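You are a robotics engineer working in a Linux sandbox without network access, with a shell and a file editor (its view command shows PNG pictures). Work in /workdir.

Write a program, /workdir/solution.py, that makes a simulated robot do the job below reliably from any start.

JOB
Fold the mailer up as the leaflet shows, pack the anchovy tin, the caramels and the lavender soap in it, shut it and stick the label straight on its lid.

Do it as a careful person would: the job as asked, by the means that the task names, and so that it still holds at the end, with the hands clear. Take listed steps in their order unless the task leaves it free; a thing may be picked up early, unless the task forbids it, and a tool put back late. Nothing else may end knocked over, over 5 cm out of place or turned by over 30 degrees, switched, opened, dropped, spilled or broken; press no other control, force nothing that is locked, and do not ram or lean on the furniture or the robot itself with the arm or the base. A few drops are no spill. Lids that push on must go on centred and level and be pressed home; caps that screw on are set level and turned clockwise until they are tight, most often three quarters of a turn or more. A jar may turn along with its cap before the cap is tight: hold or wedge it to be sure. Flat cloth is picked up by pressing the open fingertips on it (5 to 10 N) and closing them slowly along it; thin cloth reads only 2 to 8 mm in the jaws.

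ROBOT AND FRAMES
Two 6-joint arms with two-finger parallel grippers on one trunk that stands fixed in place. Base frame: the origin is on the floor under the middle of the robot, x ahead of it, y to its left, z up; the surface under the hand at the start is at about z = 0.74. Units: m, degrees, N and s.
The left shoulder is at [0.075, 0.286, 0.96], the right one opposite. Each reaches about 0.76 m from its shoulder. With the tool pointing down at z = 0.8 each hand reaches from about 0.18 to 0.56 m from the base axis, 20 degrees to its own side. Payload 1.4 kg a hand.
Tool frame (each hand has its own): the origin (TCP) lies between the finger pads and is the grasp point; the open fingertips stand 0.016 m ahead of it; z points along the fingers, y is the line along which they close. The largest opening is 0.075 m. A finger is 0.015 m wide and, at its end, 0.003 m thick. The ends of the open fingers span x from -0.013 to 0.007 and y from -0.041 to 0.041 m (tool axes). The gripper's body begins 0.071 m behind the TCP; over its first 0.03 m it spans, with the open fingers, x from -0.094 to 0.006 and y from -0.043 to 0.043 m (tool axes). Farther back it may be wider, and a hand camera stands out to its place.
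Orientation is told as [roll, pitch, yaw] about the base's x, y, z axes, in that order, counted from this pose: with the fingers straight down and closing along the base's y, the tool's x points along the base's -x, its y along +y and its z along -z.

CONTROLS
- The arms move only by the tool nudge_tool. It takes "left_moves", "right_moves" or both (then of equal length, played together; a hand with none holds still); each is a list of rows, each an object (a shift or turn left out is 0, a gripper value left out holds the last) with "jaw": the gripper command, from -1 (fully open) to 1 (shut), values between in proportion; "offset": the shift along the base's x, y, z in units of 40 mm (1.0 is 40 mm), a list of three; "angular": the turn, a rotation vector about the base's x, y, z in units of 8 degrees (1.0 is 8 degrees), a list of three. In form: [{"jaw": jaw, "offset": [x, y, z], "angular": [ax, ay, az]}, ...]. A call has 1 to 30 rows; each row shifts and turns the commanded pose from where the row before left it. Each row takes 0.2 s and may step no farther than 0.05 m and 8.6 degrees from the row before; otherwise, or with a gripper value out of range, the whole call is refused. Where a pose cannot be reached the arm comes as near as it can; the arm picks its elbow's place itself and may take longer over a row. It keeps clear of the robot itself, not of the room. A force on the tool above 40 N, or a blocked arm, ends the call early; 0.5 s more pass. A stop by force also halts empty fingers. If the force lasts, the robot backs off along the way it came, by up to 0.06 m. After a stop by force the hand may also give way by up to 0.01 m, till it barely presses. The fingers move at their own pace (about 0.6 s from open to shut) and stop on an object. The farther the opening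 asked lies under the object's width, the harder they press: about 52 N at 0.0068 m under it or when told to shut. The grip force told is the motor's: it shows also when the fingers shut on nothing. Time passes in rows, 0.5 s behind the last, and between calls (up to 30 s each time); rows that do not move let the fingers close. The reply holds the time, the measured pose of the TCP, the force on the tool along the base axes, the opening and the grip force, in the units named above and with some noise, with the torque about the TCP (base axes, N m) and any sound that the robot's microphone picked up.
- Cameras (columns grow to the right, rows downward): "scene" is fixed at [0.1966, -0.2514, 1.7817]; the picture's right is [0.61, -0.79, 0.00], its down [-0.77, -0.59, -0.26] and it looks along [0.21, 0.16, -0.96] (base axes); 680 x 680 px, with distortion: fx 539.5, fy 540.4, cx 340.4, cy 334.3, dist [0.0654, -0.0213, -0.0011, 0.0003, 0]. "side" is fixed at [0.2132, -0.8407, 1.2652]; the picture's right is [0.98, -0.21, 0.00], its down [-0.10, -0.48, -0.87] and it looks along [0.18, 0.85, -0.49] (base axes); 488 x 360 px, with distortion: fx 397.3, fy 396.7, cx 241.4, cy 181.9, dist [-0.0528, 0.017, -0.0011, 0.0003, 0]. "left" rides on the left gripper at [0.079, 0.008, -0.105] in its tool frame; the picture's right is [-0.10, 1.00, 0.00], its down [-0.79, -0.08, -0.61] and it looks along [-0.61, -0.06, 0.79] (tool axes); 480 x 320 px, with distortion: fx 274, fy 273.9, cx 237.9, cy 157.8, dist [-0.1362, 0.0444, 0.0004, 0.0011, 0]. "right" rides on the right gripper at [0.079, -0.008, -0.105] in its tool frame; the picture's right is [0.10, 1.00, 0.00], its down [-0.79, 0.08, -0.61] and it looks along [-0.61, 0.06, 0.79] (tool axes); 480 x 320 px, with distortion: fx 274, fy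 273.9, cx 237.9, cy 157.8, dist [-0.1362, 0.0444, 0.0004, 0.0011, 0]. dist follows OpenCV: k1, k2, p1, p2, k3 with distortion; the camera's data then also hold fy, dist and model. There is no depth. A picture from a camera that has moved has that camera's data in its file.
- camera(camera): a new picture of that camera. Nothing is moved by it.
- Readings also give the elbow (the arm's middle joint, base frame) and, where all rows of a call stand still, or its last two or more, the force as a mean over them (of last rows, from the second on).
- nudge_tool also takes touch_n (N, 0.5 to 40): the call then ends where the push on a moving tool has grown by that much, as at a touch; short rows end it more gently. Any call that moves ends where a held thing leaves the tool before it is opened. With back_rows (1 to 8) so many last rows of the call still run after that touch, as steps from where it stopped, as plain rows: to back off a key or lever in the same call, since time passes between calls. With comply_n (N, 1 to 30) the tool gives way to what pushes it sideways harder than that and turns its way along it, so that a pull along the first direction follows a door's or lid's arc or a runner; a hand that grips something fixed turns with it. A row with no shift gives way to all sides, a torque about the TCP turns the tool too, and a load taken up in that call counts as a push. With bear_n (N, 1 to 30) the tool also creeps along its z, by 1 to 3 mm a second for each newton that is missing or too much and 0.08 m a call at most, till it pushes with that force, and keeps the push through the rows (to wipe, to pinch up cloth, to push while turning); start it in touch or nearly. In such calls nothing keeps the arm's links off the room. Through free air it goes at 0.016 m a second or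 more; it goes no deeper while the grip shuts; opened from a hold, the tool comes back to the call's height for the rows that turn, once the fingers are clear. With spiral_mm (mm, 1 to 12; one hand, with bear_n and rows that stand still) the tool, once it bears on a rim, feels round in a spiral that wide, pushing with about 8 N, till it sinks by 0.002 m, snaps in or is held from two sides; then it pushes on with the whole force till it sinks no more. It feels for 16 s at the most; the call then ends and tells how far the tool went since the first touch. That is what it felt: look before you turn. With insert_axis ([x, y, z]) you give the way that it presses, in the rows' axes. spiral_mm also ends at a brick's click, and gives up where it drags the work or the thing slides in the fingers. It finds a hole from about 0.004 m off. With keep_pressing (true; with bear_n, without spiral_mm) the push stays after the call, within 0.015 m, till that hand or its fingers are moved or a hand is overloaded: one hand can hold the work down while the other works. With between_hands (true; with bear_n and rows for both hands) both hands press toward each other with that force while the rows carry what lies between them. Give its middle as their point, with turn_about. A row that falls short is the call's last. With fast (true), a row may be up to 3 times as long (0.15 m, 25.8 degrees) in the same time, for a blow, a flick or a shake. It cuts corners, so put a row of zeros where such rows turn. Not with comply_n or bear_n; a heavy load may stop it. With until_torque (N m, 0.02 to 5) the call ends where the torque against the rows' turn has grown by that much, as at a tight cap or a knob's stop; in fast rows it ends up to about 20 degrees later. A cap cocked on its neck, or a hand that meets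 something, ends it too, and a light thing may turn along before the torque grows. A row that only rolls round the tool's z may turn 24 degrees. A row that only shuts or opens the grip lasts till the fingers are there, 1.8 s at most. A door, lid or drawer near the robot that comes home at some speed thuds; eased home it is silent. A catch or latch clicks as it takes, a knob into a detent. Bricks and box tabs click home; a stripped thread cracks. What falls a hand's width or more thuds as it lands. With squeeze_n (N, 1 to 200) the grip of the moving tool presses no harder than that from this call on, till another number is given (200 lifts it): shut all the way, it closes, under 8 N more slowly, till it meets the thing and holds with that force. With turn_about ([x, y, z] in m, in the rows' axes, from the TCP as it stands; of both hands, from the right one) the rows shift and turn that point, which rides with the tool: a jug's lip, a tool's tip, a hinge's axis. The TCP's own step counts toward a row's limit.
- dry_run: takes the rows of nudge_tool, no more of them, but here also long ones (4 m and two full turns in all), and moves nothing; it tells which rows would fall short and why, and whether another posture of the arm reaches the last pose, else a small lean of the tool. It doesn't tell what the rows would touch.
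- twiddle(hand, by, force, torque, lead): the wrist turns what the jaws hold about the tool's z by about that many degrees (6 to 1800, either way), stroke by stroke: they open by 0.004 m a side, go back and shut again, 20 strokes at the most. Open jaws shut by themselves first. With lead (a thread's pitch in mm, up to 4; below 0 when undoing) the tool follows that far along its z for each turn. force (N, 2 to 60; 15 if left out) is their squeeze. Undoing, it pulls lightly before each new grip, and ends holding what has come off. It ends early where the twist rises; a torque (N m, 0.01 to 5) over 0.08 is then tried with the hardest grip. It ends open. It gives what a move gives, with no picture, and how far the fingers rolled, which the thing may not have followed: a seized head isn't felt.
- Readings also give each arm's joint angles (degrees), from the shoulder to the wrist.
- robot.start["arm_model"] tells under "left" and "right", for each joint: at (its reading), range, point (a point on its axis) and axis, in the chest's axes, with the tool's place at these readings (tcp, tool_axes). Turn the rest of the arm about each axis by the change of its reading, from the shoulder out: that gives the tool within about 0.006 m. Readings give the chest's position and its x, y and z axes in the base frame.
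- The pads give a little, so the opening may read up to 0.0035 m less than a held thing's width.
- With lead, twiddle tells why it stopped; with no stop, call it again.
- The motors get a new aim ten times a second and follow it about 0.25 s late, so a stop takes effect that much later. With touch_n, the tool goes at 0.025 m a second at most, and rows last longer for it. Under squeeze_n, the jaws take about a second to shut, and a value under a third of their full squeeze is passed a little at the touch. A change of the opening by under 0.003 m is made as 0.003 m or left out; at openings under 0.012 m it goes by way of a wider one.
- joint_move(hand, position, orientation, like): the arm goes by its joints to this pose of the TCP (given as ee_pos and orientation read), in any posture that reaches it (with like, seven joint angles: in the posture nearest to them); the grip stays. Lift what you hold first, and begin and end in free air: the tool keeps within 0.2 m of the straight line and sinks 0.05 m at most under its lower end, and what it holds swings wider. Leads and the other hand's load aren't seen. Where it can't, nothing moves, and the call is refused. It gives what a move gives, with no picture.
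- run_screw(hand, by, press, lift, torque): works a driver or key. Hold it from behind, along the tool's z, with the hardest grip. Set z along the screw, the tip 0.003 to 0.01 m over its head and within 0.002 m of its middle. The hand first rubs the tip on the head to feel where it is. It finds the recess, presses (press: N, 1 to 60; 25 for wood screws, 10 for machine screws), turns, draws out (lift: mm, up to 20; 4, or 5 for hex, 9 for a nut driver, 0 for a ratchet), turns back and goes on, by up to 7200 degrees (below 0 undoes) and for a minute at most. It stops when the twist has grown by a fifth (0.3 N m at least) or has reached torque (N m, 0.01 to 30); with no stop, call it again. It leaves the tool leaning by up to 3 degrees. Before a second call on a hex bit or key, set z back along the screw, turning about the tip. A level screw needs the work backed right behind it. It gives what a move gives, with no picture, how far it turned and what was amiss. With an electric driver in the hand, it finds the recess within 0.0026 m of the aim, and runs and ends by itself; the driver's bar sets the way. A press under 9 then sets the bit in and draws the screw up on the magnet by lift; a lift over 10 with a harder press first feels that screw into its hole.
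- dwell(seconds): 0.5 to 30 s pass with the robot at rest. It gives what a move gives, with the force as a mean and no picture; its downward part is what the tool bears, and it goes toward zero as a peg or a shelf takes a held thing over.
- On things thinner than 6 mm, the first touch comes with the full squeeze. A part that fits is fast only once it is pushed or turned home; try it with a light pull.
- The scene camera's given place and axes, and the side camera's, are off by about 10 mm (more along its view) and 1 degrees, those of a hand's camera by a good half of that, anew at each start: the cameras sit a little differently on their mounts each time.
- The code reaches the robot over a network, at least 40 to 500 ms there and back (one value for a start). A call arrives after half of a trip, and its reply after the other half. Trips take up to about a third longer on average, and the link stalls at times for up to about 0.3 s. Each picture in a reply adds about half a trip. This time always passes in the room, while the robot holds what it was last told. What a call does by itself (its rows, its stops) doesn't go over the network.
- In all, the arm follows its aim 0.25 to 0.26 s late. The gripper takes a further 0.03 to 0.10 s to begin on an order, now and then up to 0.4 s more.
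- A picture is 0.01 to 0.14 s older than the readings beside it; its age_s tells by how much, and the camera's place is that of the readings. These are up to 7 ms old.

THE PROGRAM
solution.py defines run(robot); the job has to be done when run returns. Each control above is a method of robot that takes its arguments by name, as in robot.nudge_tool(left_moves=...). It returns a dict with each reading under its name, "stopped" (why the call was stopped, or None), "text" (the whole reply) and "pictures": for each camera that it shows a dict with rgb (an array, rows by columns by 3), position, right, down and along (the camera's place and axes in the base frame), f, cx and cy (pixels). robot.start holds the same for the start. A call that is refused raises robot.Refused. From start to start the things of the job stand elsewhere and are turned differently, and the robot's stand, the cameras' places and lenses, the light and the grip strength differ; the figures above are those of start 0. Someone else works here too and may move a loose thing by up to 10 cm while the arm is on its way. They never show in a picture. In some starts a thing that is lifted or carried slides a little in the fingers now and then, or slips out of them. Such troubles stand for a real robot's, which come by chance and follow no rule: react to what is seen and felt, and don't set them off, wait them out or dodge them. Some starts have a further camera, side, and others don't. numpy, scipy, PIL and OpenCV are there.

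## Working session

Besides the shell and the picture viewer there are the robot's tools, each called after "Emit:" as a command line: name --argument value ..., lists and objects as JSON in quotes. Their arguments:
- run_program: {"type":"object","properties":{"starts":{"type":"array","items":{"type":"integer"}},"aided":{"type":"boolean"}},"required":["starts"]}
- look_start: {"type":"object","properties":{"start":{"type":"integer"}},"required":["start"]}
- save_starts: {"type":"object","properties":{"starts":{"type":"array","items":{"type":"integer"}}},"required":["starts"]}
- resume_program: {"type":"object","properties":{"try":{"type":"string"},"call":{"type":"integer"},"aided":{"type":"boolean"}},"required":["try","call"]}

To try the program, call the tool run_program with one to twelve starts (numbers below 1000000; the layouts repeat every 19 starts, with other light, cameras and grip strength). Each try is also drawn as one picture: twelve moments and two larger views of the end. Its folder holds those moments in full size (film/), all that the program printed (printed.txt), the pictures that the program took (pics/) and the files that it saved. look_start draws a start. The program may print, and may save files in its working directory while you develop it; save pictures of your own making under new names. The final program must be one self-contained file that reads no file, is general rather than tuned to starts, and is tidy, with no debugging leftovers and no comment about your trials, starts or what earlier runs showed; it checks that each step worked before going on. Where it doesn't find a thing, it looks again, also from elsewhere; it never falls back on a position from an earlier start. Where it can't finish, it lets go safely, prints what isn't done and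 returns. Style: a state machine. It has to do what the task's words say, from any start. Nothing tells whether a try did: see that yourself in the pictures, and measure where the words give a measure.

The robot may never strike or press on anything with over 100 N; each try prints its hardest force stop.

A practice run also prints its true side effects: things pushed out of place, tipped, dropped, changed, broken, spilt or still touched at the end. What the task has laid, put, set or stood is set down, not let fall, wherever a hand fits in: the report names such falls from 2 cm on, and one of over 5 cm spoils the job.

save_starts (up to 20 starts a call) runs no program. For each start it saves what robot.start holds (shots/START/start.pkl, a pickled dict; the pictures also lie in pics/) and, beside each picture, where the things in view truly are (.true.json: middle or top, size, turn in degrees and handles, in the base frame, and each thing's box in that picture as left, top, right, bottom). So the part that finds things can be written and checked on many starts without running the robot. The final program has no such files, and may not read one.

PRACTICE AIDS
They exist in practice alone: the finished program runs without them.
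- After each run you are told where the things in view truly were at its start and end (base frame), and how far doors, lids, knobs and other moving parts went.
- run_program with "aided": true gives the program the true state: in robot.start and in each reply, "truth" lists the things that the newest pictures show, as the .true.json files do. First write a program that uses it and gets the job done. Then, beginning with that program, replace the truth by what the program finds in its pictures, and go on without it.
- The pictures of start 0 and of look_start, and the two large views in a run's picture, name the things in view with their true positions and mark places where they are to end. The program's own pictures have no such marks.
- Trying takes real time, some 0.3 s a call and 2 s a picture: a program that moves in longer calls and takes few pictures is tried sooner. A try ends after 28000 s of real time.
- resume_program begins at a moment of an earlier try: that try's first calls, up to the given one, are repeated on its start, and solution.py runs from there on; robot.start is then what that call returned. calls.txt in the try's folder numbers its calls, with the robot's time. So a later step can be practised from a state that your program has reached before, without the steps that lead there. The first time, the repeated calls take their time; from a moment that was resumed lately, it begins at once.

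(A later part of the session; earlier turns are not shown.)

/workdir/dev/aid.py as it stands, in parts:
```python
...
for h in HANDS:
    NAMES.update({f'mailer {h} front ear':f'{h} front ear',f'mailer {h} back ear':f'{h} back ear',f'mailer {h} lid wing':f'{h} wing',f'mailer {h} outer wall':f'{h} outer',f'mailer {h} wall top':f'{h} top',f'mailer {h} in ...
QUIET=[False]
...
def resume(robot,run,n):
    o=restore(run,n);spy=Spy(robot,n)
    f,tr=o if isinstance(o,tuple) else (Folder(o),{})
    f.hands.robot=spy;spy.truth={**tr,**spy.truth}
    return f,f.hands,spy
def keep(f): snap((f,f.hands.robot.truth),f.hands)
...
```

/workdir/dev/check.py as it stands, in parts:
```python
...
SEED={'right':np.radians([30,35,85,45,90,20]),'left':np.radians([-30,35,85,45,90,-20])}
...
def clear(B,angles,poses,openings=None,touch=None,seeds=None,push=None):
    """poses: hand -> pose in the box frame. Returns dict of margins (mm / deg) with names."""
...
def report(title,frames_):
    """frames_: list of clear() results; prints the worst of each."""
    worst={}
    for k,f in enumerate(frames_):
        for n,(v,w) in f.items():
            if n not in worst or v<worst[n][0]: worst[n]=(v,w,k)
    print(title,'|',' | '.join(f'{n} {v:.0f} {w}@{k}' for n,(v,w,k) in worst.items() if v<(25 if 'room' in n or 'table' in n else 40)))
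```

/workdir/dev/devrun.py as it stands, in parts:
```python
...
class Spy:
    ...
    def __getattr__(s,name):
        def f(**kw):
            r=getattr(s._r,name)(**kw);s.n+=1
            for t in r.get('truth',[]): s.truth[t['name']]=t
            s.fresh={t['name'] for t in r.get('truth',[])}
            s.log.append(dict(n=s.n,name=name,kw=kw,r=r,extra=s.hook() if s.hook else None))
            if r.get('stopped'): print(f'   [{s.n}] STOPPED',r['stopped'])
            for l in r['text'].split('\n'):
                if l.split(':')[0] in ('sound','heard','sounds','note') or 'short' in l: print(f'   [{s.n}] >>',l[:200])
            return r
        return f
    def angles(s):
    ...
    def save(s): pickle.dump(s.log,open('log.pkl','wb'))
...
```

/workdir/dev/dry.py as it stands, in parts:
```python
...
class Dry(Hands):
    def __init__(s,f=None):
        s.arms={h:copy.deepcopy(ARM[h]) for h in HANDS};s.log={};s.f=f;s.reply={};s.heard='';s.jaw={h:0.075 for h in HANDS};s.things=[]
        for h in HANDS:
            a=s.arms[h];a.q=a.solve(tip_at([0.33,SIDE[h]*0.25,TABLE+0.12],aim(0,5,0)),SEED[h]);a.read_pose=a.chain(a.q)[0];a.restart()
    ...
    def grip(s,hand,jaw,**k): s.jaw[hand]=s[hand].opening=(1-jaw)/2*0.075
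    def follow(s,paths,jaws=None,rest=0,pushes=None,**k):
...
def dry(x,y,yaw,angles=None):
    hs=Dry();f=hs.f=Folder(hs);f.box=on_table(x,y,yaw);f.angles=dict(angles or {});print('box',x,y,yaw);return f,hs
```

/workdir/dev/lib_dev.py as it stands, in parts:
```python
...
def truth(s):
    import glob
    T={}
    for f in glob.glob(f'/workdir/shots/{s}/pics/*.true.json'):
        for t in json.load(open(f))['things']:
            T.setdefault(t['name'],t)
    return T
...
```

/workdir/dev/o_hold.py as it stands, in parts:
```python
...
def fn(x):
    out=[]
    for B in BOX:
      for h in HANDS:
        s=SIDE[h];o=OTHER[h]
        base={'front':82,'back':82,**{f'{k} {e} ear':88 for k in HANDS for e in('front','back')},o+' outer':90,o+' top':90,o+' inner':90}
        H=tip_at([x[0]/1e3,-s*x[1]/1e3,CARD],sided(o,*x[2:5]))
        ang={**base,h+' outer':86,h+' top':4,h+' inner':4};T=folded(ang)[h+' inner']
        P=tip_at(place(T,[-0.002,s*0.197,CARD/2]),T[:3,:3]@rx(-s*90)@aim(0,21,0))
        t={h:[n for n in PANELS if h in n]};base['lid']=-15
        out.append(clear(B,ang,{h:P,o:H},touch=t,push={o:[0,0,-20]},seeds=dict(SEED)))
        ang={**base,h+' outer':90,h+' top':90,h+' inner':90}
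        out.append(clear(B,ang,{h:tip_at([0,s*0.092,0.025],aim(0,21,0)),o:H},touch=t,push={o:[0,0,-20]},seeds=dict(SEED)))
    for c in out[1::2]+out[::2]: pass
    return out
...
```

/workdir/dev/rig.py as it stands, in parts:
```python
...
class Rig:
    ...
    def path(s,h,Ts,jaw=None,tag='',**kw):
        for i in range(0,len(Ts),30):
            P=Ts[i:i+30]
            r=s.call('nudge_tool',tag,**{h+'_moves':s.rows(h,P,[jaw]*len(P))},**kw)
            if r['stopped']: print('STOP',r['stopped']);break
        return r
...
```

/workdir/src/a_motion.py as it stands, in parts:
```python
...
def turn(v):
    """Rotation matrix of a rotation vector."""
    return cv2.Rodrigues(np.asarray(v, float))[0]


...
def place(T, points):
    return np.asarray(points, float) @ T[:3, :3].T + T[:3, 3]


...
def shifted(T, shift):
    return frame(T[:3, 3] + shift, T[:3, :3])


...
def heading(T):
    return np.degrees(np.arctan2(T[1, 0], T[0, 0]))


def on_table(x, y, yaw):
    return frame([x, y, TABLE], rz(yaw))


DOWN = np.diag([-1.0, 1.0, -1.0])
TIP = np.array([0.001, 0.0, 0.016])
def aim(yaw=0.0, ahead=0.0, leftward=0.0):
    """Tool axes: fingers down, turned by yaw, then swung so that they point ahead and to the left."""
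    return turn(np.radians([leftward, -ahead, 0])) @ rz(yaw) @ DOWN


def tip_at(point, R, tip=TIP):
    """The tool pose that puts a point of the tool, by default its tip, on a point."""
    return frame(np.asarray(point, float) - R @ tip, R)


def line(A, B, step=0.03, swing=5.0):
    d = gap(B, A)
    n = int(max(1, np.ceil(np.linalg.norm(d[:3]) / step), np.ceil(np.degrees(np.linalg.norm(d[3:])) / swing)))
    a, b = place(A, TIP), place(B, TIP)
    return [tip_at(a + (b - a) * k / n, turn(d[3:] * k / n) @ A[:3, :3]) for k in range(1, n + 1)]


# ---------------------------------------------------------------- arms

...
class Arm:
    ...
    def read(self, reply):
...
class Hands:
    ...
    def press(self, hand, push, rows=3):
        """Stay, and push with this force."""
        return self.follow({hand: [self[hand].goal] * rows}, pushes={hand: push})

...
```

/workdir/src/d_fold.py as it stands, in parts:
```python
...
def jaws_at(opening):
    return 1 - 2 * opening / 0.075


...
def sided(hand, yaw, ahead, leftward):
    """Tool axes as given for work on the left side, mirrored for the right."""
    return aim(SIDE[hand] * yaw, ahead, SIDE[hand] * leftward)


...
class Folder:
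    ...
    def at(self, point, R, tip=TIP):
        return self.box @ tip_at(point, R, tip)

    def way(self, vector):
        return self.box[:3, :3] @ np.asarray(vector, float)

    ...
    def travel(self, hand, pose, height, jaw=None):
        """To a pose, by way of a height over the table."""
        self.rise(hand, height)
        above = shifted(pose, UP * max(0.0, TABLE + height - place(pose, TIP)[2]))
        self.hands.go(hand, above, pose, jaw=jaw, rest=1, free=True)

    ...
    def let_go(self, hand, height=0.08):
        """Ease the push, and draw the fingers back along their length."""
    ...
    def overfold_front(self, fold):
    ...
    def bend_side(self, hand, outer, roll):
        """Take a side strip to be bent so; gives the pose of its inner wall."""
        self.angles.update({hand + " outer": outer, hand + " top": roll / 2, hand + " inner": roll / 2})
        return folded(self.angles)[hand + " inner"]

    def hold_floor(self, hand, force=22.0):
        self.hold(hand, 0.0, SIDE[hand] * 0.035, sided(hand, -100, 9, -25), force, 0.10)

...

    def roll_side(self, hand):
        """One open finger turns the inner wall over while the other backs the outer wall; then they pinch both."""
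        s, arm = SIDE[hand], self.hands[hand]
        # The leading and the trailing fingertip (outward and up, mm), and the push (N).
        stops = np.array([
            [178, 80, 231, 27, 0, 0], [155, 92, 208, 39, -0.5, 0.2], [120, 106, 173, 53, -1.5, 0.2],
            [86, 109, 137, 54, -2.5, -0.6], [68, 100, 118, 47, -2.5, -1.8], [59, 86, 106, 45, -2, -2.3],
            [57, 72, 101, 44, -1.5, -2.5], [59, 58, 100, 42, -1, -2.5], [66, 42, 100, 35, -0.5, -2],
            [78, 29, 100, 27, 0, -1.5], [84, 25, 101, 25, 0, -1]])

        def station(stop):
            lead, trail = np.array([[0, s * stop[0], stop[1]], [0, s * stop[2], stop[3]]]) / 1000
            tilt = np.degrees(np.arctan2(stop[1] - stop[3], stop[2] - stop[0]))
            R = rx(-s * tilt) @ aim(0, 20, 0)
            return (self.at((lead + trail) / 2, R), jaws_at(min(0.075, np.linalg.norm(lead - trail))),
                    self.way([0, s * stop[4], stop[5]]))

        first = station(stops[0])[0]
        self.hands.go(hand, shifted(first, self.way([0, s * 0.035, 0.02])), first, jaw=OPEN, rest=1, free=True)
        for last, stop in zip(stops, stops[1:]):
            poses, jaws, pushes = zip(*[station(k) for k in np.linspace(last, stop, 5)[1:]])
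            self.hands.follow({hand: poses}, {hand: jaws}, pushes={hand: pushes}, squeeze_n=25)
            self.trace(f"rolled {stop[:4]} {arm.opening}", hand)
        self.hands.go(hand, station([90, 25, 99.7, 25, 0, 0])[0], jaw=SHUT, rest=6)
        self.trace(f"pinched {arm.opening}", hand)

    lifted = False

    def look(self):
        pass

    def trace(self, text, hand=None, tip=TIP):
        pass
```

```bash
cd /workdir/dev; cat > t7.py <<'E'
from check import *
for B in (on_table(0.381,-0.012,-6),on_table(0.376,0.003,4)):
  for h in HANDS:
    s=SIDE[h];o=OTHER[h]
    for yaw,tilt,tip in ((90,-48,(-0.013,0,0.007)),(90,-35,(-0.005,0,0.016)),(-90,-8,TIP),(-90,-15,TIP)):
        ang={'front':88,'back':88,**{f'{k} {e} ear':85 for k in HANDS for e in('front','back')},h+' outer':90,h+' top':90,h+' inner':90}
        H=tip_at([0,-s*0.098,0.052],sided(o,yaw,0,tilt),np.array(tip))
        t={h:[n for n in PANELS if h in n],o:[o+' front ear',o+' back ear']}
        report(f'{h} {yaw} {tilt}',[clear(B,ang,{h:tip_at([0,s*0.092,0.025],aim(0,20,0)),o:H},{o:0.03,h:0.01},touch=t,seeds=dict(SEED))])
E
python3 t7.py
```

```text
left 90 -48 | l card -5 rail/lid@0 | r room 7 j5@0 | r card 24 finger/right wing@0
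left 90 -35 | l card -5 rail/lid@0 | r room 8 j5@0 | r card 23 finger/right wing@0
left -90 -8 | l card -5 rail/lid@0 | r card -10 j5/tuck@0
left -90 -15 | l card -5 rail/lid@0 | r card -6 j5/tuck@0
right 90 -48 | r card -5 rail/lid@0 | l room 21 j5@0 | l card 24 finger/left wing@0
right 90 -35 | r card -5 rail/lid@0 | l room 20 j5@0 | l card 23 finger/left wing@0
right -90 -8 | r card -5 rail/lid@0 | l card 10 rail/lid@0
right -90 -15 | r card -5 rail/lid@0 | l card 10 rail/lid@0
left 90 -48 | l card -5 rail/lid@0 | r room 20 j5@0 | r card 24 finger/right wing@0
left 90 -35 | l card -5 rail/lid@0 | r room 19 j5@0 | r card 23 finger/right wing@0
left -90 -8 | l card -5 rail/lid@0 | r card -15 j5/tuck@0
left -90 -15 | l card -5 rail/lid@0 | r card -10 j5/tuck@0
right 90 -48 | r card -5 rail/lid@0 | l room 8 j5@0 | l card 24 finger/left wing@0
right 90 -35 | r card -5 rail/lid@0 | l room 9 j5@0 | l card 23 finger/left wing@0
right -90 -8 | r card -5 rail/lid@0 | l card 10 rail/lid@0
right -90 -15 | r card -5 rail/lid@0 | l card 10 rail/lid@0
```

```bash
cd /workdir; python3 - <<'E'
p='src/d_fold.py';s=open(p).read()
a=s.index('    def roll_side(');b=s.index('    lifted = False')
s=s[:a]+'''    def straddle(self, hand, stops):
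        """Lead two open fingertips along stops: each one's place outward and up (mm), then the push (N)."""
        s = SIDE[hand]

        def station(stop):
            lead, trail = np.array([[-8, s * stop[0], stop[1]], [-8, s * stop[2], stop[3]]]) / 1000
            R = rx(-s * np.degrees(np.arctan2(stop[1] - stop[3], stop[2] - stop[0]))) @ aim(0, 24, 0)
            return (self.at((lead + trail) / 2, R), jaws_at(min(0.075, np.linalg.norm(lead - trail))),
                    self.way([0, s * stop[4], stop[5]]))

        if len(stops) == 1:
            return station(stops[0])[0]
        for last, stop in zip(stops, stops[1:]):
            poses, jaws, pushes = zip(*[station(k) for k in np.linspace(last, stop, 5)[1:]])
            self.hands.follow({hand: poses}, {hand: jaws}, pushes={hand: pushes}, squeeze_n=25)
            self.trace(f"rolled {stop[:4]} {self.hands[hand].opening} {self.hands.reply[hand + '_grip_force']}", hand)

    def roll_side(self, hand):
        """One open finger turns the inner wall over while the other backs the outer wall."""
        stops = [[178, 80, 231, 27, 0, 0], [155, 92, 208, 39, -0.5, 0.2], [120, 106, 173, 53, -1, 0.2],
                 [86, 109, 137, 54, -1.5, -0.6], [68, 100, 118, 47, -1.5, -1.8], [59, 86, 107, 45, -1, -2.3],
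                 [57, 72, 102, 44, -0.5, -2.5], [54, 58, 101, 40, 0, -2.5]]
        first = self.straddle(hand, stops[:1])
        self.hands.go(hand, shifted(first, self.way([0, SIDE[hand] * 0.035, 0.02])), first, jaw=OPEN, rest=1, free=True)
        self.straddle(hand, stops)

    def draw_ears(self, hand):
        """Lay the open fingers across two ears and close them: that pulls the front and the back upright."""
        s, R, edge = SIDE[hand], sided(hand, 90, 0, -46), np.array([-0.016, 0, 0.004])
        heights, openings = np.linspace(0.062, 0.049, 9), np.linspace(0.054, 0.024, 9)
        over = [self.at([0, s * 0.099, z], R, edge) for z in heights]
        self.hands[hand].contact = edge
        self.travel(hand, shifted(over[0], 0.012 * UP), 0.11, jaws_at(openings[0]))
        self.hands.go(hand, over[0], step=0.004, push=-2 * UP, rest=1)
        self.trace("on ears", hand, edge)
        self.hands.follow({hand: over[1:]}, {hand: jaws_at(openings[1:])}, rest=2, pushes={hand: -6 * UP})
        self.trace("drawn", hand, edge)

    def lock_side(self, hand, force=25):
        self.straddle(hand, [[54, 58, 101, 40, 0, -2.5], [60, 42, 100, 34, 0, -2], [69, 32, 100, 30, 0, -2]])
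        last = self.straddle(hand, [[90, 22, 99.7, 22, 0, 0]])
        self.hands.go(hand, last, step=0.002, jaw=SHUT, rest=4, push=-4 * UP, squeeze_n=force)
        self.trace(f"pinched {self.hands[hand].opening}", hand)

'''+s[b:]
open(p,'w').write(s)
E
cat > solution.py <<'E'
import sys; sys.path.insert(0,'/workdir/dev')
from aid import *
def run(robot):
    QUIET[0]=True
    if robot.start['clock']<400:
        f,hs,spy=resume(robot,37,122)
        real=hs.call
        def call(tool,**k):
            if tool=='dwell':
                for i in range(3): real('dwell',seconds=30)
            return real(tool,**k)
        hs.call=call
        f.overfold_front(145);f.look();hs.call=real;real('dwell',seconds=30);f.look();return
    f,hs,spy=resume(robot,36,364)
    try:
        h='right'
        f.roll_side(h);keep(f)
        f.let_go('left',0.1);f.trace('free',h);f.draw_ears('left');f.look();keep(f)
        f.lock_side(h);f.look();keep(f)
        if hs[h].opening>0.012:
            hs.grip(h,SHUT,squeeze_n=45);hs.call('dwell',seconds=2);f.trace(f'hard {hs[h].opening}',h)
        hs.grip(h,jaws_at(0.025),squeeze_n=200);hs.call('dwell',seconds=2);f.look()
    except Trouble as e: print('TROUBLE',e)
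    finally: spy.save()
E
cd dev;cat > t6.py <<'E'
from dry import *
for pose in ((0.381,-0.012,-6),(0.378,0,4)):
    f,hs=dry(*pose,{'front':86,'back':86,**{f'{h} {e} ear':84 for h in HANDS for e in('front','back')}})
    h='right';f.hold_floor('left');f.bend_side(h,90,180);f.roll_side(h);f.let_go('left',.1);f.draw_ears('left');f.lock_side(h);hs.report()
E
python3 t6.py
```

```text
box 0.381 -0.012 -6Traceback (most recent call last):
  File "/workdir/dev/t6.py", line 4, in <module>
    h='right';f.hold_floor('left');f.bend_side(h,90,180);f.roll_side(h);f.let_go('left',.1);f.draw_ears('left');f.lock_side(h);hs.report()
                                                         ~~~~~~~~~~~^^^
  File "/workdir/src/d_fold.py", line 359, in roll_side
    self.straddle(hand, stops)
    ~~~~~~~~~~~~~^^^^^^^^^^^^^
  File "/workdir/src/d_fold.py", line 350, in straddle
    self.trace(f"rolled {stop[:4]} {self.hands[hand].opening} {self.hands.reply[hand + '_grip_force']}", hand)
                                                               ~~~~~~~~~~~~~~~~^^^^^^^^^^^^^^^^^^^^^^
KeyError: 'right_grip_force'
```

```bash
cd /workdir/dev; sed -i "s/s.reply={};/s.reply={'left_grip_force':0,'right_grip_force':0};/" dry.py; python3 t6.py
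```

```text
box 0.381 -0.012 -6
  draw_ears:367/travel | l room -90 
  lock_side:374/straddle | r card 4 finger/right outer
  lock_side:376 | r card -6 finger/right outer
box 0.378 0 4
  draw_ears:367/travel | l room -90 
  lock_side:374/straddle | r card 4 finger/right outer
  lock_side:376 | r card -6 finger/right outer
```

```bash
cd /workdir; python3 - <<'E'
p='src/a_motion.py';s=open(p).read()
a=s.index('def line(');b=s.index('# ---------------------------------------------------------------- arms')
s=s[:a]+'''def attitude(R):
    """The angles of aim that give these tool axes."""
    axis = np.cross([0, 0, -1.0], R[:, 2])
    sine = np.linalg.norm(axis)
    swing = axis * (np.arctan2(sine, -R[2, 2]) / sine if sine > 1e-9 else 1.0)
    return np.array([heading(turn(-swing) @ R @ DOWN), -np.degrees(swing[1]), np.degrees(swing[0])])


def line(A, B, step=0.03, swing=5.0):
    """Poses from A to B with the tip on a straight line; the wrist never turns round the back."""
    a, b = place(A, TIP), place(B, TIP)
    first, change = attitude(A[:3, :3]), attitude(B[:3, :3]) - attitude(A[:3, :3])
    n = int(max(1, np.ceil(np.linalg.norm(b - a) / step), np.ceil(np.linalg.norm(change * [0.7, 1, 1]) / swing)))
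    return [tip_at(a + (b - a) * k / n, aim(*(first + change * k / n))) for k in range(1, n + 1)]


'''+s[b:]
open(p,'w').write(s)
E
cd dev; python3 -c "
from check import *
print(attitude(aim(100,20,-40)),attitude(aim(-30,0,0)))"; python3 t6.py
```

```text
[100.  20. -40.] [-30.  -0.   0.]
box 0.381 -0.012 -6
  draw_ears:367/travel | l card -7 finger/left wing
  lock_side:374/straddle | r card 4 finger/right outer
  lock_side:376 | r card -6 finger/right outer
box 0.378 0 4
  draw_ears:367/travel | l room 7 j5 | l card -7 finger/left wing
  lock_side:374/straddle | r card 4 finger/right outer
  lock_side:376 | r card -6 finger/right outer
```

```bash
cd /workdir; python3 - <<'E'
p='src/d_fold.py';s=open(p).read()
s=s.replace('''        self.travel(hand, shifted(over[0], 0.012 * UP), 0.11,''','''        self.travel(hand, self.at([-0.03, s * 0.11, 0.11], sided(hand, 0, 22, -30)), 0.11)
        self.travel(hand, shifted(over[0], 0.012 * UP), 0.10,''')
open(p,'w').write(s)
E
cd dev; python3 t6.py
```

```text
box 0.381 -0.012 -6
  lock_side:375/straddle | r card 4 finger/right outer
  lock_side:377 | r card -6 finger/right outer
box 0.378 0 4
  draw_ears:368/travel | l room 7 j5
  lock_side:375/straddle | r card 4 finger/right outer
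  lock_side:377 | r card -6 finger/right outer
```

Emit:
resume_program --try "runs/036_start5" --call 364 --aided true

```text
start 5: the program ran to its end; ended at 698 s after 30 calls; force stops 0; side effects: gp box right side is still touched; gp box right inner is still touched; gp box left front ear is still touched; gp box left back ear is still touched; picture: runs/038_start5/film.png
truly, at the start (base frame, m): mailer middle [0.387, -0.059, 0.741], turned -102.0 degrees; anchovy tin middle [0.393, 0.273, 0.749], turned -74.0 degrees; mailer inside top [0.391, -0.06, 0.743], turned -102.0 degrees; caramels middle [0.613, 0.199, 0.749], turned 107.0 degrees; lavender soap middle [0.326, -0.37, 0.749], turned 77.0 degrees; label middle [0.448, -0.416, 0.815], turned -95.0 degrees; mailer left front ear middle [0.326, 0.078, 0.741], turned to -0.0 degrees (shut 90.0, open 0.0); mailer front wall middle [0.299, -0.04, 0.741], turned to 0.0 degrees (shut 90.0, open 0.0); mailer left outer wall middle [0.415, 0.068, 0.741], turned to -0.0 degrees (shut 90.0, open 0.0); mailer right front ear middle [0.274, -0.159, 0.741], turned to -0.0 degrees (shut 90.0, open 0.0); mailer left wall top middle [0.422, 0.102, 0.741], turned to 0.0 degrees (shut 90.0, open 0.0); mailer right outer wall middle [0.359, -0.186, 0.741], turned to -0.0 degrees (shut 90.0, open 0.0); mailer right wall top middle [0.352, -0.22, 0.741], turned to 0.0 degrees (shut 90.0, open 0.0); mailer left inner wall middle [0.429, 0.135, 0.741], turned to 0.0 degrees (shut 90.0, open 0.0); mailer right inner wall middle [0.345, -0.254, 0.741], turned to 0.0 degrees (shut 90.0, open 0.0); mailer right back ear middle [0.448, -0.197, 0.741], turned to 0.0 degrees (shut 90.0, open 0.0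)
truly, at the end (base frame, m): mailer middle [0.381, -0.011, 0.741], turned -96.0 degrees; anchovy tin middle [0.393, 0.273, 0.749], turned -74.0 degrees; mailer inside top [0.385, -0.011, 0.743], turned -96.0 degrees; caramels middle [0.61, 0.179, 0.749], turned 107.0 degrees; lavender soap middle [0.326, -0.37, 0.749], turned 77.0 degrees; label middle [0.448, -0.416, 0.815], turned -95.0 degrees; mailer right inner wall middle [0.374, -0.087, 0.786], turned to 113.1 degrees (shut 90.0, open 0.0); mailer right wall top middle [0.372, -0.108, 0.808], turned to 30.5 degrees (shut 90.0, open 0.0); mailer right outer wall middle [0.372, -0.109, 0.773], turned to 89.5 degrees (shut 90.0, open 0.0); mailer right front ear middle [0.337, -0.102, 0.774], turned to 89.5 degrees (shut 90.0, open 0.0); mailer left back ear middle [0.433, 0.086, 0.777], turned to 75.3 degrees (shut 90.0, open 0.0); mailer left front ear middle [0.356, 0.092, 0.773], turned to 78.9 degrees (shut 90.0, open 0.0); mailer right back ear middle [0.413, -0.11, 0.777], turned to 89.4 degrees (shut 90.0, open 0.0); mailer left outer wall middle [0.394, 0.118, 0.742], turned to 0.0 degrees (shut 90.0, open 0.0); mailer left wall top middle [0.398, 0.153, 0.742], turned to -0.0 degrees (shut 90.0, open 0.0); mailer left lid wing middle [0.48, 0.09, 0.859], turned to 1.4 degrees (shut 90.0, open 0.0)
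truly, parts that move: mailer left front ear turns from 90 (shut) to 0 (open) degrees: -0 at the start, -0 to 84.2 on the way, 78.9 at the end; mailer front wall turns from 90 (shut) to 0 (open) degrees: 0 at the start, 0 to 85.6 on the way, 85.6 at the end; mailer left outer wall turns from 90 (shut) to 0 (open) degrees: -0 at the start, -0 to -0 on the way, 0 at the end; mailer right front ear turns from 90 (shut) to 0 (open) degrees: -0 at the start, -0 to 107.2 on the way, 89.5 at the end; mailer left wall top turns from 90 (shut) to 0 (open) degrees: 0 at the start, 0 to 0 on the way, -0 at the end; mailer right outer wall turns from 90 (shut) to 0 (open) degrees: -0 at the start, -0 to 94.6 on the way, 89.5 at the end; mailer right wall top turns from 90 (shut) to 0 (open) degrees: 0 at the start, -0.5 to 47.2 on the way, 30.5 at the end; mailer left inner wall turns from 90 (shut) to 0 (open) degrees: 0 at the start, 0 to 0 on the way, 0 at the end
miss [ 2.5 -1.4 -0.4] felt [-0.3 -0.2  0.8] | BW=72 FW=75 LBE=81 LFE=84 RBE=89 RFE=89 RIW=21 ROW=89 RWT=4 | 381 -11 741 y-6 t0
[369] rolled [68, 100, 118, 47] 0.0746 0.2 r [ -8.8 -92.9  73.6] miss [ 0.8 -0.1 -0.1] felt [-0.2  1.  -1.5] | BW=72 FW=75 LBE=81 LFE=84 RBE=94 RFE=94 RIW=31 ROW=92 RWT=11 | 381 -11 741 y-6 t0
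[370] rolled [59, 86, 107, 45] 0.063 0.6 r [ -7.6 -80.5  66.4] miss [-0.4 -2.5 -0.9] felt [-0.8 -0.4 -2.3] | BW=72 FW=75 LBE=81 LFE=84 RBE=104 RFE=107 RIW=41 ROW=95 RWT=18 | 381 -11 741 y-6 t0
[371] rolled [57, 72, 102, 44] 0.0524 1.9 r [ -7.7 -76.1  59.3] miss [-0.3 -3.4 -1.3] felt [-0.6 -1.  -1.9] | BW=72 FW=75 LBE=81 LFE=84 RBE=101 RFE=104 RIW=48 ROW=94 RWT=34 | 381 -11 741 y-6 t0
[372] rolled [54, 58, 101, 40] 0.0492 0.5 r [ -7.3 -75.   51.1] miss [-0.7 -2.5 -2.1] felt [-0.4 -0.8 -2.2] | BW=72 FW=75 LBE=81 LFE=84 RBE=106 RFE=107 RIW=54 ROW=95 RWT=46 | 381 -11 741 y-6 t0
--- snapshot at call 372
[375] free r [ -7.6 -75.6  50.7] miss [-0.4 -1.9 -1.7] felt [-0.6 -1.  -1. ] | BW=72 FW=75 LBE=81 LFE=84 RBE=105 RFE=106 RIW=56 ROW=94 RWT=46 | 381 -11 741 y-6 t0
[380] on ears l [-4.7 98.7 62.2] miss [ 4.7  0.3 -0.2] felt [ 1.1 -0.7 -3. ] | BW=72? FW=74 LBE=82 LFE=84 RBE=104 RFE=105 RIW=57 ROW=94 RWT=46 | 381 -11 741 y-6 t0
[381] drawn l [ 1.1 98.9 51.1] miss [-1.1  0.1 -2.1] felt [-1.2 -0.1 -7.2] | BW=72? FW=85 LBE=81 LFE=84 RBE=97 RFE=97 RIW=60 ROW=91 RWT=47 | 381 -11 741 y-6 t0
[383] see  | BW=72? FW=85 LBE=81 LFE=84 RBE=97 RFE=96 RIW=60 ROW=91 RWT=47 | 381 -11 741 y-6 t0
--- snapshot at call 383
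[384] rolled [60, 42, 100, 34] 0.0388 2.3 r [ -5.9 -80.   45.1] miss [-2.1  0.  -7.1] felt [ 1.   1.3 -6.7] | BW=72? FW=85 LBE=81 LFE=84 RBE=94 RFE=98 RIW=89 ROW=91 RWT=36 | 381 -11 741 y-6 t0
[385] rolled [69, 32, 100, 30] 0.0332 21.9 r [ -4.6 -82.2  42.9] miss [ -3.4  -2.3 -11.9] felt [ 1.4  0.7 -7.6] | BW=72? FW=85 LBE=81 LFE=84 RBE=92 RFE=90 RIW=106 ROW=90 RWT=28 | 381 -11 741 y-6 t0
[386] pinched 0.0316 r [ -4.6 -84.1  42.2] miss [ -3.4 -10.7 -20.2] felt [  4.    0.7 -15.2] | BW=72? FW=86 LBE=80 LFE=83 RBE=90 RFE=90 RIW=110 ROW=90 RWT=28 | 381 -11 741 y-6 t0
[388] see  | BW=72? FW=86 LBE=80 LFE=83 RBE=89 RFE=90 RIW=110 ROW=89 RWT=29 | 381 -11 741 y-6 t0
--- snapshot at call 388
[390] hard 0.0292 r [ -4.5 -85.2  41.8] miss [ -3.5  -9.7 -19.8] felt [  4.4   1.1 -17.5] | BW=72? FW=86 LBE=78 LFE=81 RBE=89 RFE=90 RIW=113 ROW=90 RWT=28 | 381 -11 741 y-6 t0
[394] see  | BW=72? FW=86? LBE=75 LFE=79 RBE=89 RFE=90 RIW=113 ROW=90 RWT=30 | 381 -11 741 y-6 t0
```

Emit:
resume_program --try "runs/037_start5" --call 122 --aided true

```text
start 5: the program ran to its end; ended at 371 s after 33 calls; force stops 0; side effects: none; picture: runs/039_start5/film.png
truly, at the start (base frame, m): mailer middle [0.387, -0.059, 0.741], turned -102.0 degrees; anchovy tin middle [0.393, 0.273, 0.749], turned -74.0 degrees; mailer inside top [0.391, -0.06, 0.743], turned -102.0 degrees; caramels middle [0.613, 0.199, 0.749], turned 107.0 degrees; lavender soap middle [0.326, -0.37, 0.749], turned 77.0 degrees; label middle [0.448, -0.416, 0.815], turned -95.0 degrees; mailer left front ear middle [0.326, 0.078, 0.741], turned to -0.0 degrees (shut 90.0, open 0.0); mailer front wall middle [0.299, -0.04, 0.741], turned to 0.0 degrees (shut 90.0, open 0.0); mailer left outer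 wall middle [0.415, 0.068, 0.741], turned to -0.0 degrees (shut 90.0, open 0.0); mailer right front ear middle [0.274, -0.159, 0.741], turned to -0.0 degrees (shut 90.0, open 0.0); mailer left wall top middle [0.422, 0.102, 0.741], turned to 0.0 degrees (shut 90.0, open 0.0); mailer right outer wall middle [0.359, -0.186, 0.741], turned to -0.0 degrees (shut 90.0, open 0.0); mailer right wall top middle [0.352, -0.22, 0.741], turned to 0.0 degrees (shut 90.0, open 0.0); mailer left inner wall middle [0.429, 0.135, 0.741], turned to 0.0 degrees (shut 90.0, open 0.0); mailer right inner wall middle [0.345, -0.254, 0.741], turned to 0.0 degrees (shut 90.0, open 0.0); mailer right back ear middle [0.448, -0.197, 0.741], turned to 0.0 degrees (shut 90.0, open 0.0)
truly, at the end (base frame, m): mailer middle [0.382, -0.013, 0.741], turned -96.0 degrees; anchovy tin middle [0.393, 0.273, 0.749], turned -74.0 degrees; mailer inside top [0.386, -0.013, 0.743], turned -96.0 degrees; caramels middle [0.613, 0.196, 0.749], turned 107.0 degrees; lavender soap middle [0.326, -0.37, 0.749], turned 77.0 degrees; label middle [0.448, -0.416, 0.815], turned -95.0 degrees; mailer right front ear middle [0.306, -0.126, 0.771], turned to -1.2 degrees (shut 90.0, open 0.0); mailer front wall middle [0.319, -0.006, 0.772], turned to 82.2 degrees (shut 90.0, open 0.0); mailer left back ear middle [0.474, 0.1, 0.763], turned to 0.1 degrees (shut 90.0, open 0.0); mailer left outer wall middle [0.396, 0.117, 0.742], turned to 0.0 degrees (shut 90.0, open 0.0); mailer left wall top middle [0.399, 0.151, 0.742], turned to -0.0 degrees (shut 90.0, open 0.0); mailer left front ear middle [0.331, 0.115, 0.771], turned to -1.2 degrees (shut 90.0, open 0.0); mailer left inner wall middle [0.403, 0.186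, 0.742], turned to -0.0 degrees (shut 90.0, open 0.0); mailer left lid wing middle [0.533, 0.083, 0.831], turned to 4.4 degrees (shut 90.0, open 0.0); mailer right outer wall middle [0.368, -0.142, 0.742], turned to 0.0 degrees (shut 90.0, open 0.0); mailer right wall top middle [0.365, -0.176, 0.742], turned to -0.0 degrees (shut 90.0, open 0.0)
truly, parts that move: mailer left front ear turns from 90 (shut) to 0 (open) degrees: -0 at the start, -6.8 to -0 on the way, -1.2 at the end; mailer front wall turns from 90 (shut) to 0 (open) degrees: 0 at the start, 0 to 138.1 on the way, 82.2 at the end; mailer left outer wall turns from 90 (shut) to 0 (open) degrees: -0 at the start, -0 to 0.8 on the way, 0 at the end; mailer right front ear turns from 90 (shut) to 0 (open) degrees: -0 at the start, -6.8 to -0 on the way, -1.2 at the end; mailer left wall top turns from 90 (shut) to 0 (open) degrees: 0 at the start, 0 to 0 on the way, -0 at the end; mailer right outer wall turns from 90 (shut) to 0 (open) degrees: -0 at the start, -0 to 0.6 on the way, 0 at the end; mailer right wall top turns from 90 (shut) to 0 (open) degrees: 0 at the start, 0 to 0 on the way, -0 at the end; mailer left inner wall turns from 90 (shut) to 0 (open) degrees: 0 at the start, 0 to 0 on the way, -0 at the end
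[145] held r [-20.3 -53.5  35.2] miss [ 1.5  2.8 -4. ] felt [ 2.5  1.8 -8.2] | BW=47 FW=138 LFE=-7 LLW=4? RFE=-7 | 382 -12 741 y-6 t0
[152] see  | BW=47? FW=82 LLW=4 | 382 -13 741 y-6 t0
[155] see  | BW=47? FW=82 LLW=4 | 382 -13 741 y-6 t0
```

```bash
cd /workdir; python3 - <<'E'
p='src/d_fold.py';s=open(p).read()
s=s.replace("np.linspace(0.062, 0.049, 9), np.linspace(0.054, 0.024, 9)","np.linspace(0.064, 0.053, 11), np.linspace(0.072, 0.032, 11)")
s=s.replace('''step=0.004, push=-2 * UP, rest=1)
        self.trace("on ears"''','''step=0.004, push=-2 * UP)
        self.hands.press(hand, -7 * UP)
        self.trace("on ears"''').replace("rest=2, pushes={hand: -6 * UP})","rest=2, pushes={hand: -12 * UP})")
open(p,'w').write(s)
p='dev/devrun.py';s=open(p).read()
s=s.replace('''            s.fresh={t['name'] for t in r.get('truth',[])}
''','''            s.fresh={t['name'] for t in r.get('truth',[])}
            for t in r.get('truth',[]):
                w=t['name'].split()
                if w[-1]=='ear' and f'mailer {w[2]} wall' not in s.fresh and f'mailer {w[2]} wall' in s.truth and abs(t['axis'][2])>0.3:
                    a=np.array(t['axis'])*np.sign(t['axis'][2]);n=f'mailer {w[2]} wall';y=np.radians(s.truth['mailer']['yaw']+90)
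                    s.truth[n]={**s.truth[n],'now':np.degrees(np.arctan2(a[2],(a[0]*np.cos(y)+a[1]*np.sin(y))*(1 if w[2]=='back' else -1)))};s.fresh.add(n)
''')
open(p,'w').write(s)
E
cat > solution.py <<'E'
import sys; sys.path.insert(0,'/workdir/dev')
from aid import *
def run(robot):
    QUIET[0]=True
    f,hs,spy=resume(robot,36,364)
    try:
        h='right'
        f.let_go('left',0.1);f.draw_ears('left');f.look();keep(f)
        f.roll_side(h);keep(f)
        f.lock_side(h);f.look();keep(f)
        if hs[h].opening>0.012:
            hs.grip(h,SHUT,squeeze_n=45);hs.call('dwell',seconds=2);f.trace(f'hard {hs[h].opening}',h)
        hs.grip(h,jaws_at(0.025),squeeze_n=200);hs.call('dwell',seconds=2);f.look()
    except Trouble as e: print('TROUBLE',e)
    finally: spy.save()
E
```

```text
(no output)
```

Emit:
resume_program --try "runs/036_start5" --call 364 --aided true

```text
start 5: the program ran to its end; ended at 699 s after 31 calls; force stops 0; side effects: gp box right inner is still touched; gp box left front ear is still touched; gp box left back ear is still touched; picture: runs/040_start5/film.png
truly, at the start (base frame, m): mailer middle [0.387, -0.059, 0.741], turned -102.0 degrees; anchovy tin middle [0.393, 0.273, 0.749], turned -74.0 degrees; mailer inside top [0.391, -0.06, 0.743], turned -102.0 degrees; caramels middle [0.613, 0.199, 0.749], turned 107.0 degrees; lavender soap middle [0.326, -0.37, 0.749], turned 77.0 degrees; label middle [0.448, -0.416, 0.815], turned -95.0 degrees; mailer left front ear middle [0.326, 0.078, 0.741], turned to -0.0 degrees (shut 90.0, open 0.0); mailer front wall middle [0.299, -0.04, 0.741], turned to 0.0 degrees (shut 90.0, open 0.0); mailer left outer wall middle [0.415, 0.068, 0.741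], turned to -0.0 degrees (shut 90.0, open 0.0); mailer right front ear middle [0.274, -0.159, 0.741], turned to -0.0 degrees (shut 90.0, open 0.0); mailer left wall top middle [0.422, 0.102, 0.741], turned to 0.0 degrees (shut 90.0, open 0.0); mailer right outer wall middle [0.359, -0.186, 0.741], turned to -0.0 degrees (shut 90.0, open 0.0); mailer right wall top middle [0.352, -0.22, 0.741], turned to 0.0 degrees (shut 90.0, open 0.0); mailer left inner wall middle [0.429, 0.135, 0.741], turned to 0.0 degrees (shut 90.0, open 0.0); mailer right inner wall middle [0.345, -0.254, 0.741], turned to 0.0 degrees (shut 90.0, open 0.0); mailer right back ear middle [0.448, -0.197, 0.741], turned to 0.0 degrees (shut 90.0, open 0.0)
truly, at the end (base frame, m): mailer middle [0.381, -0.011, 0.741], turned -96.0 degrees; anchovy tin middle [0.393, 0.273, 0.749], turned -74.0 degrees; mailer inside top [0.385, -0.012, 0.743], turned -96.0 degrees; caramels middle [0.61, 0.179, 0.749], turned 107.0 degrees; lavender soap middle [0.326, -0.37, 0.749], turned 77.0 degrees; label middle [0.448, -0.416, 0.815], turned -95.0 degrees; mailer right inner wall middle [0.373, -0.094, 0.775], turned to 74.8 degrees (shut 90.0, open 0.0); mailer right outer wall middle [0.371, -0.11, 0.773], turned to 89.0 degrees (shut 90.0, open 0.0); mailer right front ear middle [0.337, -0.102, 0.773], turned to 89.4 degrees (shut 90.0, open 0.0); mailer right wall top middle [0.371, -0.107, 0.805], turned to 89.3 degrees (shut 90.0, open 0.0); mailer right back ear middle [0.407, -0.11, 0.774], turned to 89.4 degrees (shut 90.0, open 0.0); mailer left front ear middle [0.357, 0.09, 0.773], turned to 83.4 degrees (shut 90.0, open 0.0); mailer left back ear middle [0.428, 0.083, 0.774], turned to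 82.1 degrees (shut 90.0, open 0.0); mailer left outer wall middle [0.395, 0.118, 0.742], turned to 0.0 degrees (shut 90.0, open 0.0); mailer left lid wing middle [0.464, 0.091, 0.862], turned to 1.3 degrees (shut 90.0, open 0.0); mailer left wall top middle [0.399, 0.153, 0.742], turned to -0.0 degrees (shut 90.0, open 0.0)
truly, parts that move: mailer left front ear turns from 90 (shut) to 0 (open) degrees: -0 at the start, -0 to 83.9 on the way, 83.4 at the end; mailer front wall turns from 90 (shut) to 0 (open) degrees: 0 at the start, 0 to 86.6 on the way, 86.6 at the end; mailer left outer wall turns from 90 (shut) to 0 (open) degrees: -0 at the start, -0 to -0 on the way, 0 at the end; mailer right front ear turns from 90 (shut) to 0 (open) degrees: -0 at the start, -0 to 90 on the way, 89.4 at the end; mailer left wall top turns from 90 (shut) to 0 (open) degrees: 0 at the start, 0 to 0 on the way, -0 at the end; mailer right outer wall turns from 90 (shut) to 0 (open) degrees: -0 at the start, -0 to 90.4 on the way, 89 at the end; mailer right wall top turns from 90 (shut) to 0 (open) degrees: 0 at the start, 0 to 91.4 on the way, 89.3 at the end; mailer left inner wall turns from 90 (shut) to 0 (open) degrees: 0 at the start, 0 to 0 on the way, -0 at the end
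 | BW=84 FW=87 LBE=82 LFE=84 RBE=83? RFE=85? RIW=17 ROW=45? | 381 -11 741 y-6 t0
[376] see  | BW=84 FW=87 LBE=82 LFE=84 RBE=83? RFE=85? RIW=17 ROW=45? | 381 -11 741 y-6 t0
--- snapshot at call 376
[378] rolled [155, 92, 208, 39] 0.075 0.0 r [  -6.5 -180.6   66.3] miss [-1.5 -0.9 -0.8] felt [-0.2  0.   0.3] | BW=84 FW=87 LBE=82 LFE=84 RBE=83 RFE=85 RIW=17 ROW=54 | 381 -11 742 y-6 t0
[379] rolled [120, 106, 173, 53] 0.075 0.0 r [  -6.8 -145.1   80.2] miss [-1.2 -1.4 -0.7] felt [-0.5  0.3 -0. ] | BW=84 FW=87 LBE=82 LFE=84 RBE=87 RFE=87 RIW=18 ROW=73 | 381 -11 742 y-6 t0
[380] rolled [86, 109, 137, 54] 0.075 0.0 r [  -9.1 -110.3   81.6] miss [ 1.1 -1.2 -0.1] felt [-0.3  0.2  0.3] | BW=84 FW=87 LBE=82 LFE=84 RBE=89 RFE=89 RIW=20 ROW=89 RWT=4 | 381 -11 742 y-6 t0
[381] rolled [68, 100, 118, 47] 0.075 0.0 r [ -8.  -94.1  72.5] miss [0.  1.1 1. ] felt [-0.4  1.5 -1.8] | BW=84 FW=87 LBE=82 LFE=84 RBE=90 RFE=90 RIW=33 ROW=90 RWT=12 | 381 -11 741 y-6 t0
[382] rolled [59, 86, 107, 45] 0.062 0.3 r [ -7.5 -83.2  63.5] miss [-0.5  0.2  2. ] felt [-1.  -0.3 -1. ] | BW=84 FW=87 LBE=82 LFE=84 RBE=90 RFE=90 RIW=41 ROW=90 RWT=28 | 381 -11 741 y-6 t0
[383] rolled [57, 72, 102, 44] 0.0528 0.4 r [ -7.3 -78.5  57.8] miss [-0.7 -1.   0.2] felt [-1.6 -1.8  0.1] | BW=84 FW=87 LBE=82 LFE=84 RBE=90 RFE=90 RIW=44 ROW=90 RWT=44 | 381 -11 741 y-6 t0
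[384] rolled [54, 58, 101, 40] 0.0496 0.2 r [ -6.6 -77.5  49. ] miss [-1.4  0.  -0. ] felt [-0.8 -0.6 -1.1] | BW=84 FW=87 LBE=82 LFE=84 RBE=90 RFE=90 RIW=45 ROW=90 RWT=62 | 381 -11 741 y-6 t0
--- snapshot at call 384
[385] rolled [60, 42, 100, 34] 0.0418 0.2 r [ -5.  -80.7  40.2] miss [-3.   0.7 -2.2] felt [-0.6  0.3 -2.4] | BW=84 FW=87 LBE=82 LFE=84 RBE=90 RFE=90 RIW=44 ROW=90 RWT=83 | 381 -11 741 y-6 t0
[386] rolled [69, 32, 100, 30] 0.029 2.0 r [ -4.  -85.3  35. ] miss [-4.   0.8 -4. ] felt [-0.   0.6 -4.6] | BW=84 FW=87 LBE=82 LFE=84 RBE=90 RFE=90 RIW=57 ROW=90 RWT=91 | 381 -11 741 y-6 t0
[387] pinched 0.0184 r [ -4.1 -90.5  32.5] miss [ -3.9  -4.3 -10.5] felt [ 1.3  0.3 -9.7] | BW=84 FW=87 LBE=82 LFE=84 RBE=90 RFE=90 RIW=74 ROW=90 RWT=90 | 381 -11 741 y-6 t0
[389] see  | BW=84 FW=87 LBE=82 LFE=84 RBE=90 RFE=90 RIW=74 ROW=90 RWT=90 | 381 -11 741 y-6 t0
--- snapshot at call 389
[391] hard 0.0178 r [ -4.1 -90.7  32.5] miss [ -3.9  -4.1 -10.5] felt [ 1.5  0.4 -9.9] | BW=84 FW=87 LBE=82 LFE=84 RBE=90 RFE=90 RIW=78 ROW=90 RWT=87 | 381 -11 741 y-6 t0
[395] see  | BW=84 FW=87 LBE=82 LFE=83 RBE=89 RFE=89 RIW=75 ROW=89 RWT=89 | 381 -11 741 y-6 t0
```

```bash
cd /workdir; cat > solution.py <<'E'
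import sys; sys.path.insert(0,'/workdir/dev')
from aid import *
def run(robot):
    QUIET[0]=True
    f,hs,spy=resume(robot,40,384)
    try:
        h='right';s=-1
        f.straddle(h,[[54,58,101,40,0,-2.5],[58,43,101,34,0,-2.5],[63,31,101,27,0,-3],[69,22,101,20,0,-3],[74,13,101,13,0,-3]]);keep(f)
        def P(tilt,y=0.091,z=0.013): return f.at([-0.008,s*y,z],rx(-s*tilt)@aim(0,24,0))
        T=lambda t:f.trace(f'{t} {hs[h].opening} {hs.reply.get("sound","")}',h)
        hs.go(h,P(0),step=0.002,jaw=SHUT,rest=5,squeeze_n=30);T('pinch')
        for t in (-5,8,-3,0):
            if hs[h].opening<0.0105: break
            hs.go(h,P(t,0.094),rest=3);T(f'tilt {t}')
        keep(f)
        hs.grip(h,jaws_at(0.03),squeeze_n=200);hs.call('dwell',seconds=2);T('open');f.look()
    except Trouble as e: print('TROUBLE',e)
    finally: spy.save()
E
```

```text
(no output)
```

Emit:
resume_program --try "runs/040_start5" --call 384 --aided true

```text
start 5: the program ran to its end; ended at 698 s after 9 calls; force stops 0; side effects: gp box left front ear is still touched; gp box left back ear is still touched; picture: runs/041_start5/film.png
truly, at the start (base frame, m): mailer middle [0.387, -0.059, 0.741], turned -102.0 degrees; anchovy tin middle [0.393, 0.273, 0.749], turned -74.0 degrees; mailer inside top [0.391, -0.06, 0.743], turned -102.0 degrees; caramels middle [0.613, 0.199, 0.749], turned 107.0 degrees; lavender soap middle [0.326, -0.37, 0.749], turned 77.0 degrees; label middle [0.448, -0.416, 0.815], turned -95.0 degrees; mailer left front ear middle [0.326, 0.078, 0.741], turned to -0.0 degrees (shut 90.0, open 0.0); mailer front wall middle [0.299, -0.04, 0.741], turned to 0.0 degrees (shut 90.0, open 0.0); mailer left outer wall middle [0.415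, 0.068, 0.741], turned to -0.0 degrees (shut 90.0, open 0.0); mailer right front ear middle [0.274, -0.159, 0.741], turned to -0.0 degrees (shut 90.0, open 0.0); mailer left wall top middle [0.422, 0.102, 0.741], turned to 0.0 degrees (shut 90.0, open 0.0); mailer right outer wall middle [0.359, -0.186, 0.741], turned to -0.0 degrees (shut 90.0, open 0.0); mailer right wall top middle [0.352, -0.22, 0.741], turned to 0.0 degrees (shut 90.0, open 0.0); mailer left inner wall middle [0.429, 0.135, 0.741], turned to 0.0 degrees (shut 90.0, open 0.0); mailer right inner wall middle [0.345, -0.254, 0.741], turned to 0.0 degrees (shut 90.0, open 0.0); mailer right back ear middle [0.448, -0.197, 0.741], turned to 0.0 degrees (shut 90.0, open 0.0)
truly, at the end (base frame, m): mailer middle [0.382, -0.011, 0.741], turned -96.0 degrees; anchovy tin middle [0.393, 0.273, 0.749], turned -74.0 degrees; mailer inside top [0.386, -0.011, 0.743], turned -96.0 degrees; caramels middle [0.61, 0.179, 0.749], turned 107.0 degrees; lavender soap middle [0.326, -0.37, 0.749], turned 77.0 degrees; label middle [0.448, -0.416, 0.815], turned -95.0 degrees; mailer right outer wall middle [0.372, -0.109, 0.773], turned to 89.8 degrees (shut 90.0, open 0.0); mailer right inner wall middle [0.372, -0.102, 0.776], turned to 109.1 degrees (shut 90.0, open 0.0); mailer right front ear middle [0.338, -0.102, 0.773], turned to 89.5 degrees (shut 90.0, open 0.0); mailer right wall top middle [0.372, -0.106, 0.806], turned to 69.5 degrees (shut 90.0, open 0.0); mailer right back ear middle [0.407, -0.109, 0.774], turned to 89.5 degrees (shut 90.0, open 0.0); mailer left front ear middle [0.357, 0.09, 0.773], turned to 83.8 degrees (shut 90.0, open 0.0); mailer left back ear middle [0.428, 0.083, 0.774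], turned to 82.5 degrees (shut 90.0, open 0.0); mailer left outer wall middle [0.395, 0.118, 0.742], turned to 0.0 degrees (shut 90.0, open 0.0); mailer left lid wing middle [0.463, 0.091, 0.862], turned to 1.3 degrees (shut 90.0, open 0.0); mailer left wall top middle [0.399, 0.153, 0.742], turned to -0.0 degrees (shut 90.0, open 0.0)
truly, parts that move: mailer left front ear turns from 90 (shut) to 0 (open) degrees: -0 at the start, -0 to 83.9 on the way, 83.8 at the end; mailer front wall turns from 90 (shut) to 0 (open) degrees: 0 at the start, 0 to 86.7 on the way, 86.7 at the end; mailer left outer wall turns from 90 (shut) to 0 (open) degrees: -0 at the start, -0 to -0 on the way, 0 at the end; mailer right front ear turns from 90 (shut) to 0 (open) degrees: -0 at the start, -0 to 90 on the way, 89.5 at the end; mailer left wall top turns from 90 (shut) to 0 (open) degrees: 0 at the start, 0 to 0 on the way, -0 at the end; mailer right outer wall turns from 90 (shut) to 0 (open) degrees: -0 at the start, -0 to 90.4 on the way, 89.8 at the end; mailer right wall top turns from 90 (shut) to 0 (open) degrees: 0 at the start, 0 to 91.8 on the way, 69.5 at the end; mailer left inner wall turns from 90 (shut) to 0 (open) degrees: 0 at the start, 0 to 0 on the way, -0 at the end
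[385] rolled [58, 43, 101, 34] 0.0438 0.5 r [ -5.7 -79.4  39.5] miss [-2.3 -0.1 -1. ] felt [-0.7 -0.2 -2. ] | BW=84 FW=87 LBE=82 LFE=84 RBE=90 RFE=90 RIW=41 ROW=90 RWT=85 | 381 -11 741 y-6 t0
[386] rolled [63, 31, 101, 27] 0.0386 0.6 r [ -4.8 -81.1  30.4] miss [-3.2 -0.9 -1.4] felt [-0.7 -0.2 -2.9] | BW=84 FW=87 LBE=82 LFE=84 RBE=90 RFE=90 RIW=49 ROW=90 RWT=91 | 381 -11 741 y-6 t0
[387] rolled [69, 22, 101, 20] 0.0308 0.5 r [ -4.8 -85.   23.3] miss [-3.2 -0.  -2.3] felt [-0.3  0.2 -4.3] | BW=84 FW=87 LBE=82 LFE=84 RBE=90 RFE=90 RIW=62 ROW=90 RWT=92 | 381 -11 741 y-6 t0
[388] rolled [74, 13, 101, 13] 0.0272 1.2 r [ -6.  -87.   13.1] miss [-2.  -0.5 -0.1] felt [-0.5 -0.1 -3.3] | BW=84 FW=87 LBE=82 LFE=84 RBE=89 RFE=89 RIW=70 ROW=89 RWT=92 | 381 -11 741 y-6 t0
--- snapshot at call 388
[389] pinch 0.0086  r [ -5.8 -94.2  14.2] miss [-2.2  3.2 -1.2] felt [-0.1  0.8 -1. ] | BW=84 FW=87 LBE=82 LFE=84 RBE=90 RFE=90 RIW=110 ROW=90 RWT=70 | 382 -11 742 y-6 t0
--- snapshot at call 389
[391] open 0.0296  r [ -3.8 -92.7  14.4] miss [-4.2  1.7 -1.4] felt [-0.7  0.4  0.1] | BW=84 FW=87 LBE=82 LFE=84 RBE=90 RFE=90 RIW=109 ROW=90 RWT=70 | 382 -11 741 y-6 t0
[393] see  | BW=84 FW=87 LBE=82 LFE=84 RBE=90 RFE=90 RIW=109 ROW=90 RWT=70 | 382 -11 741 y-6 t0
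```

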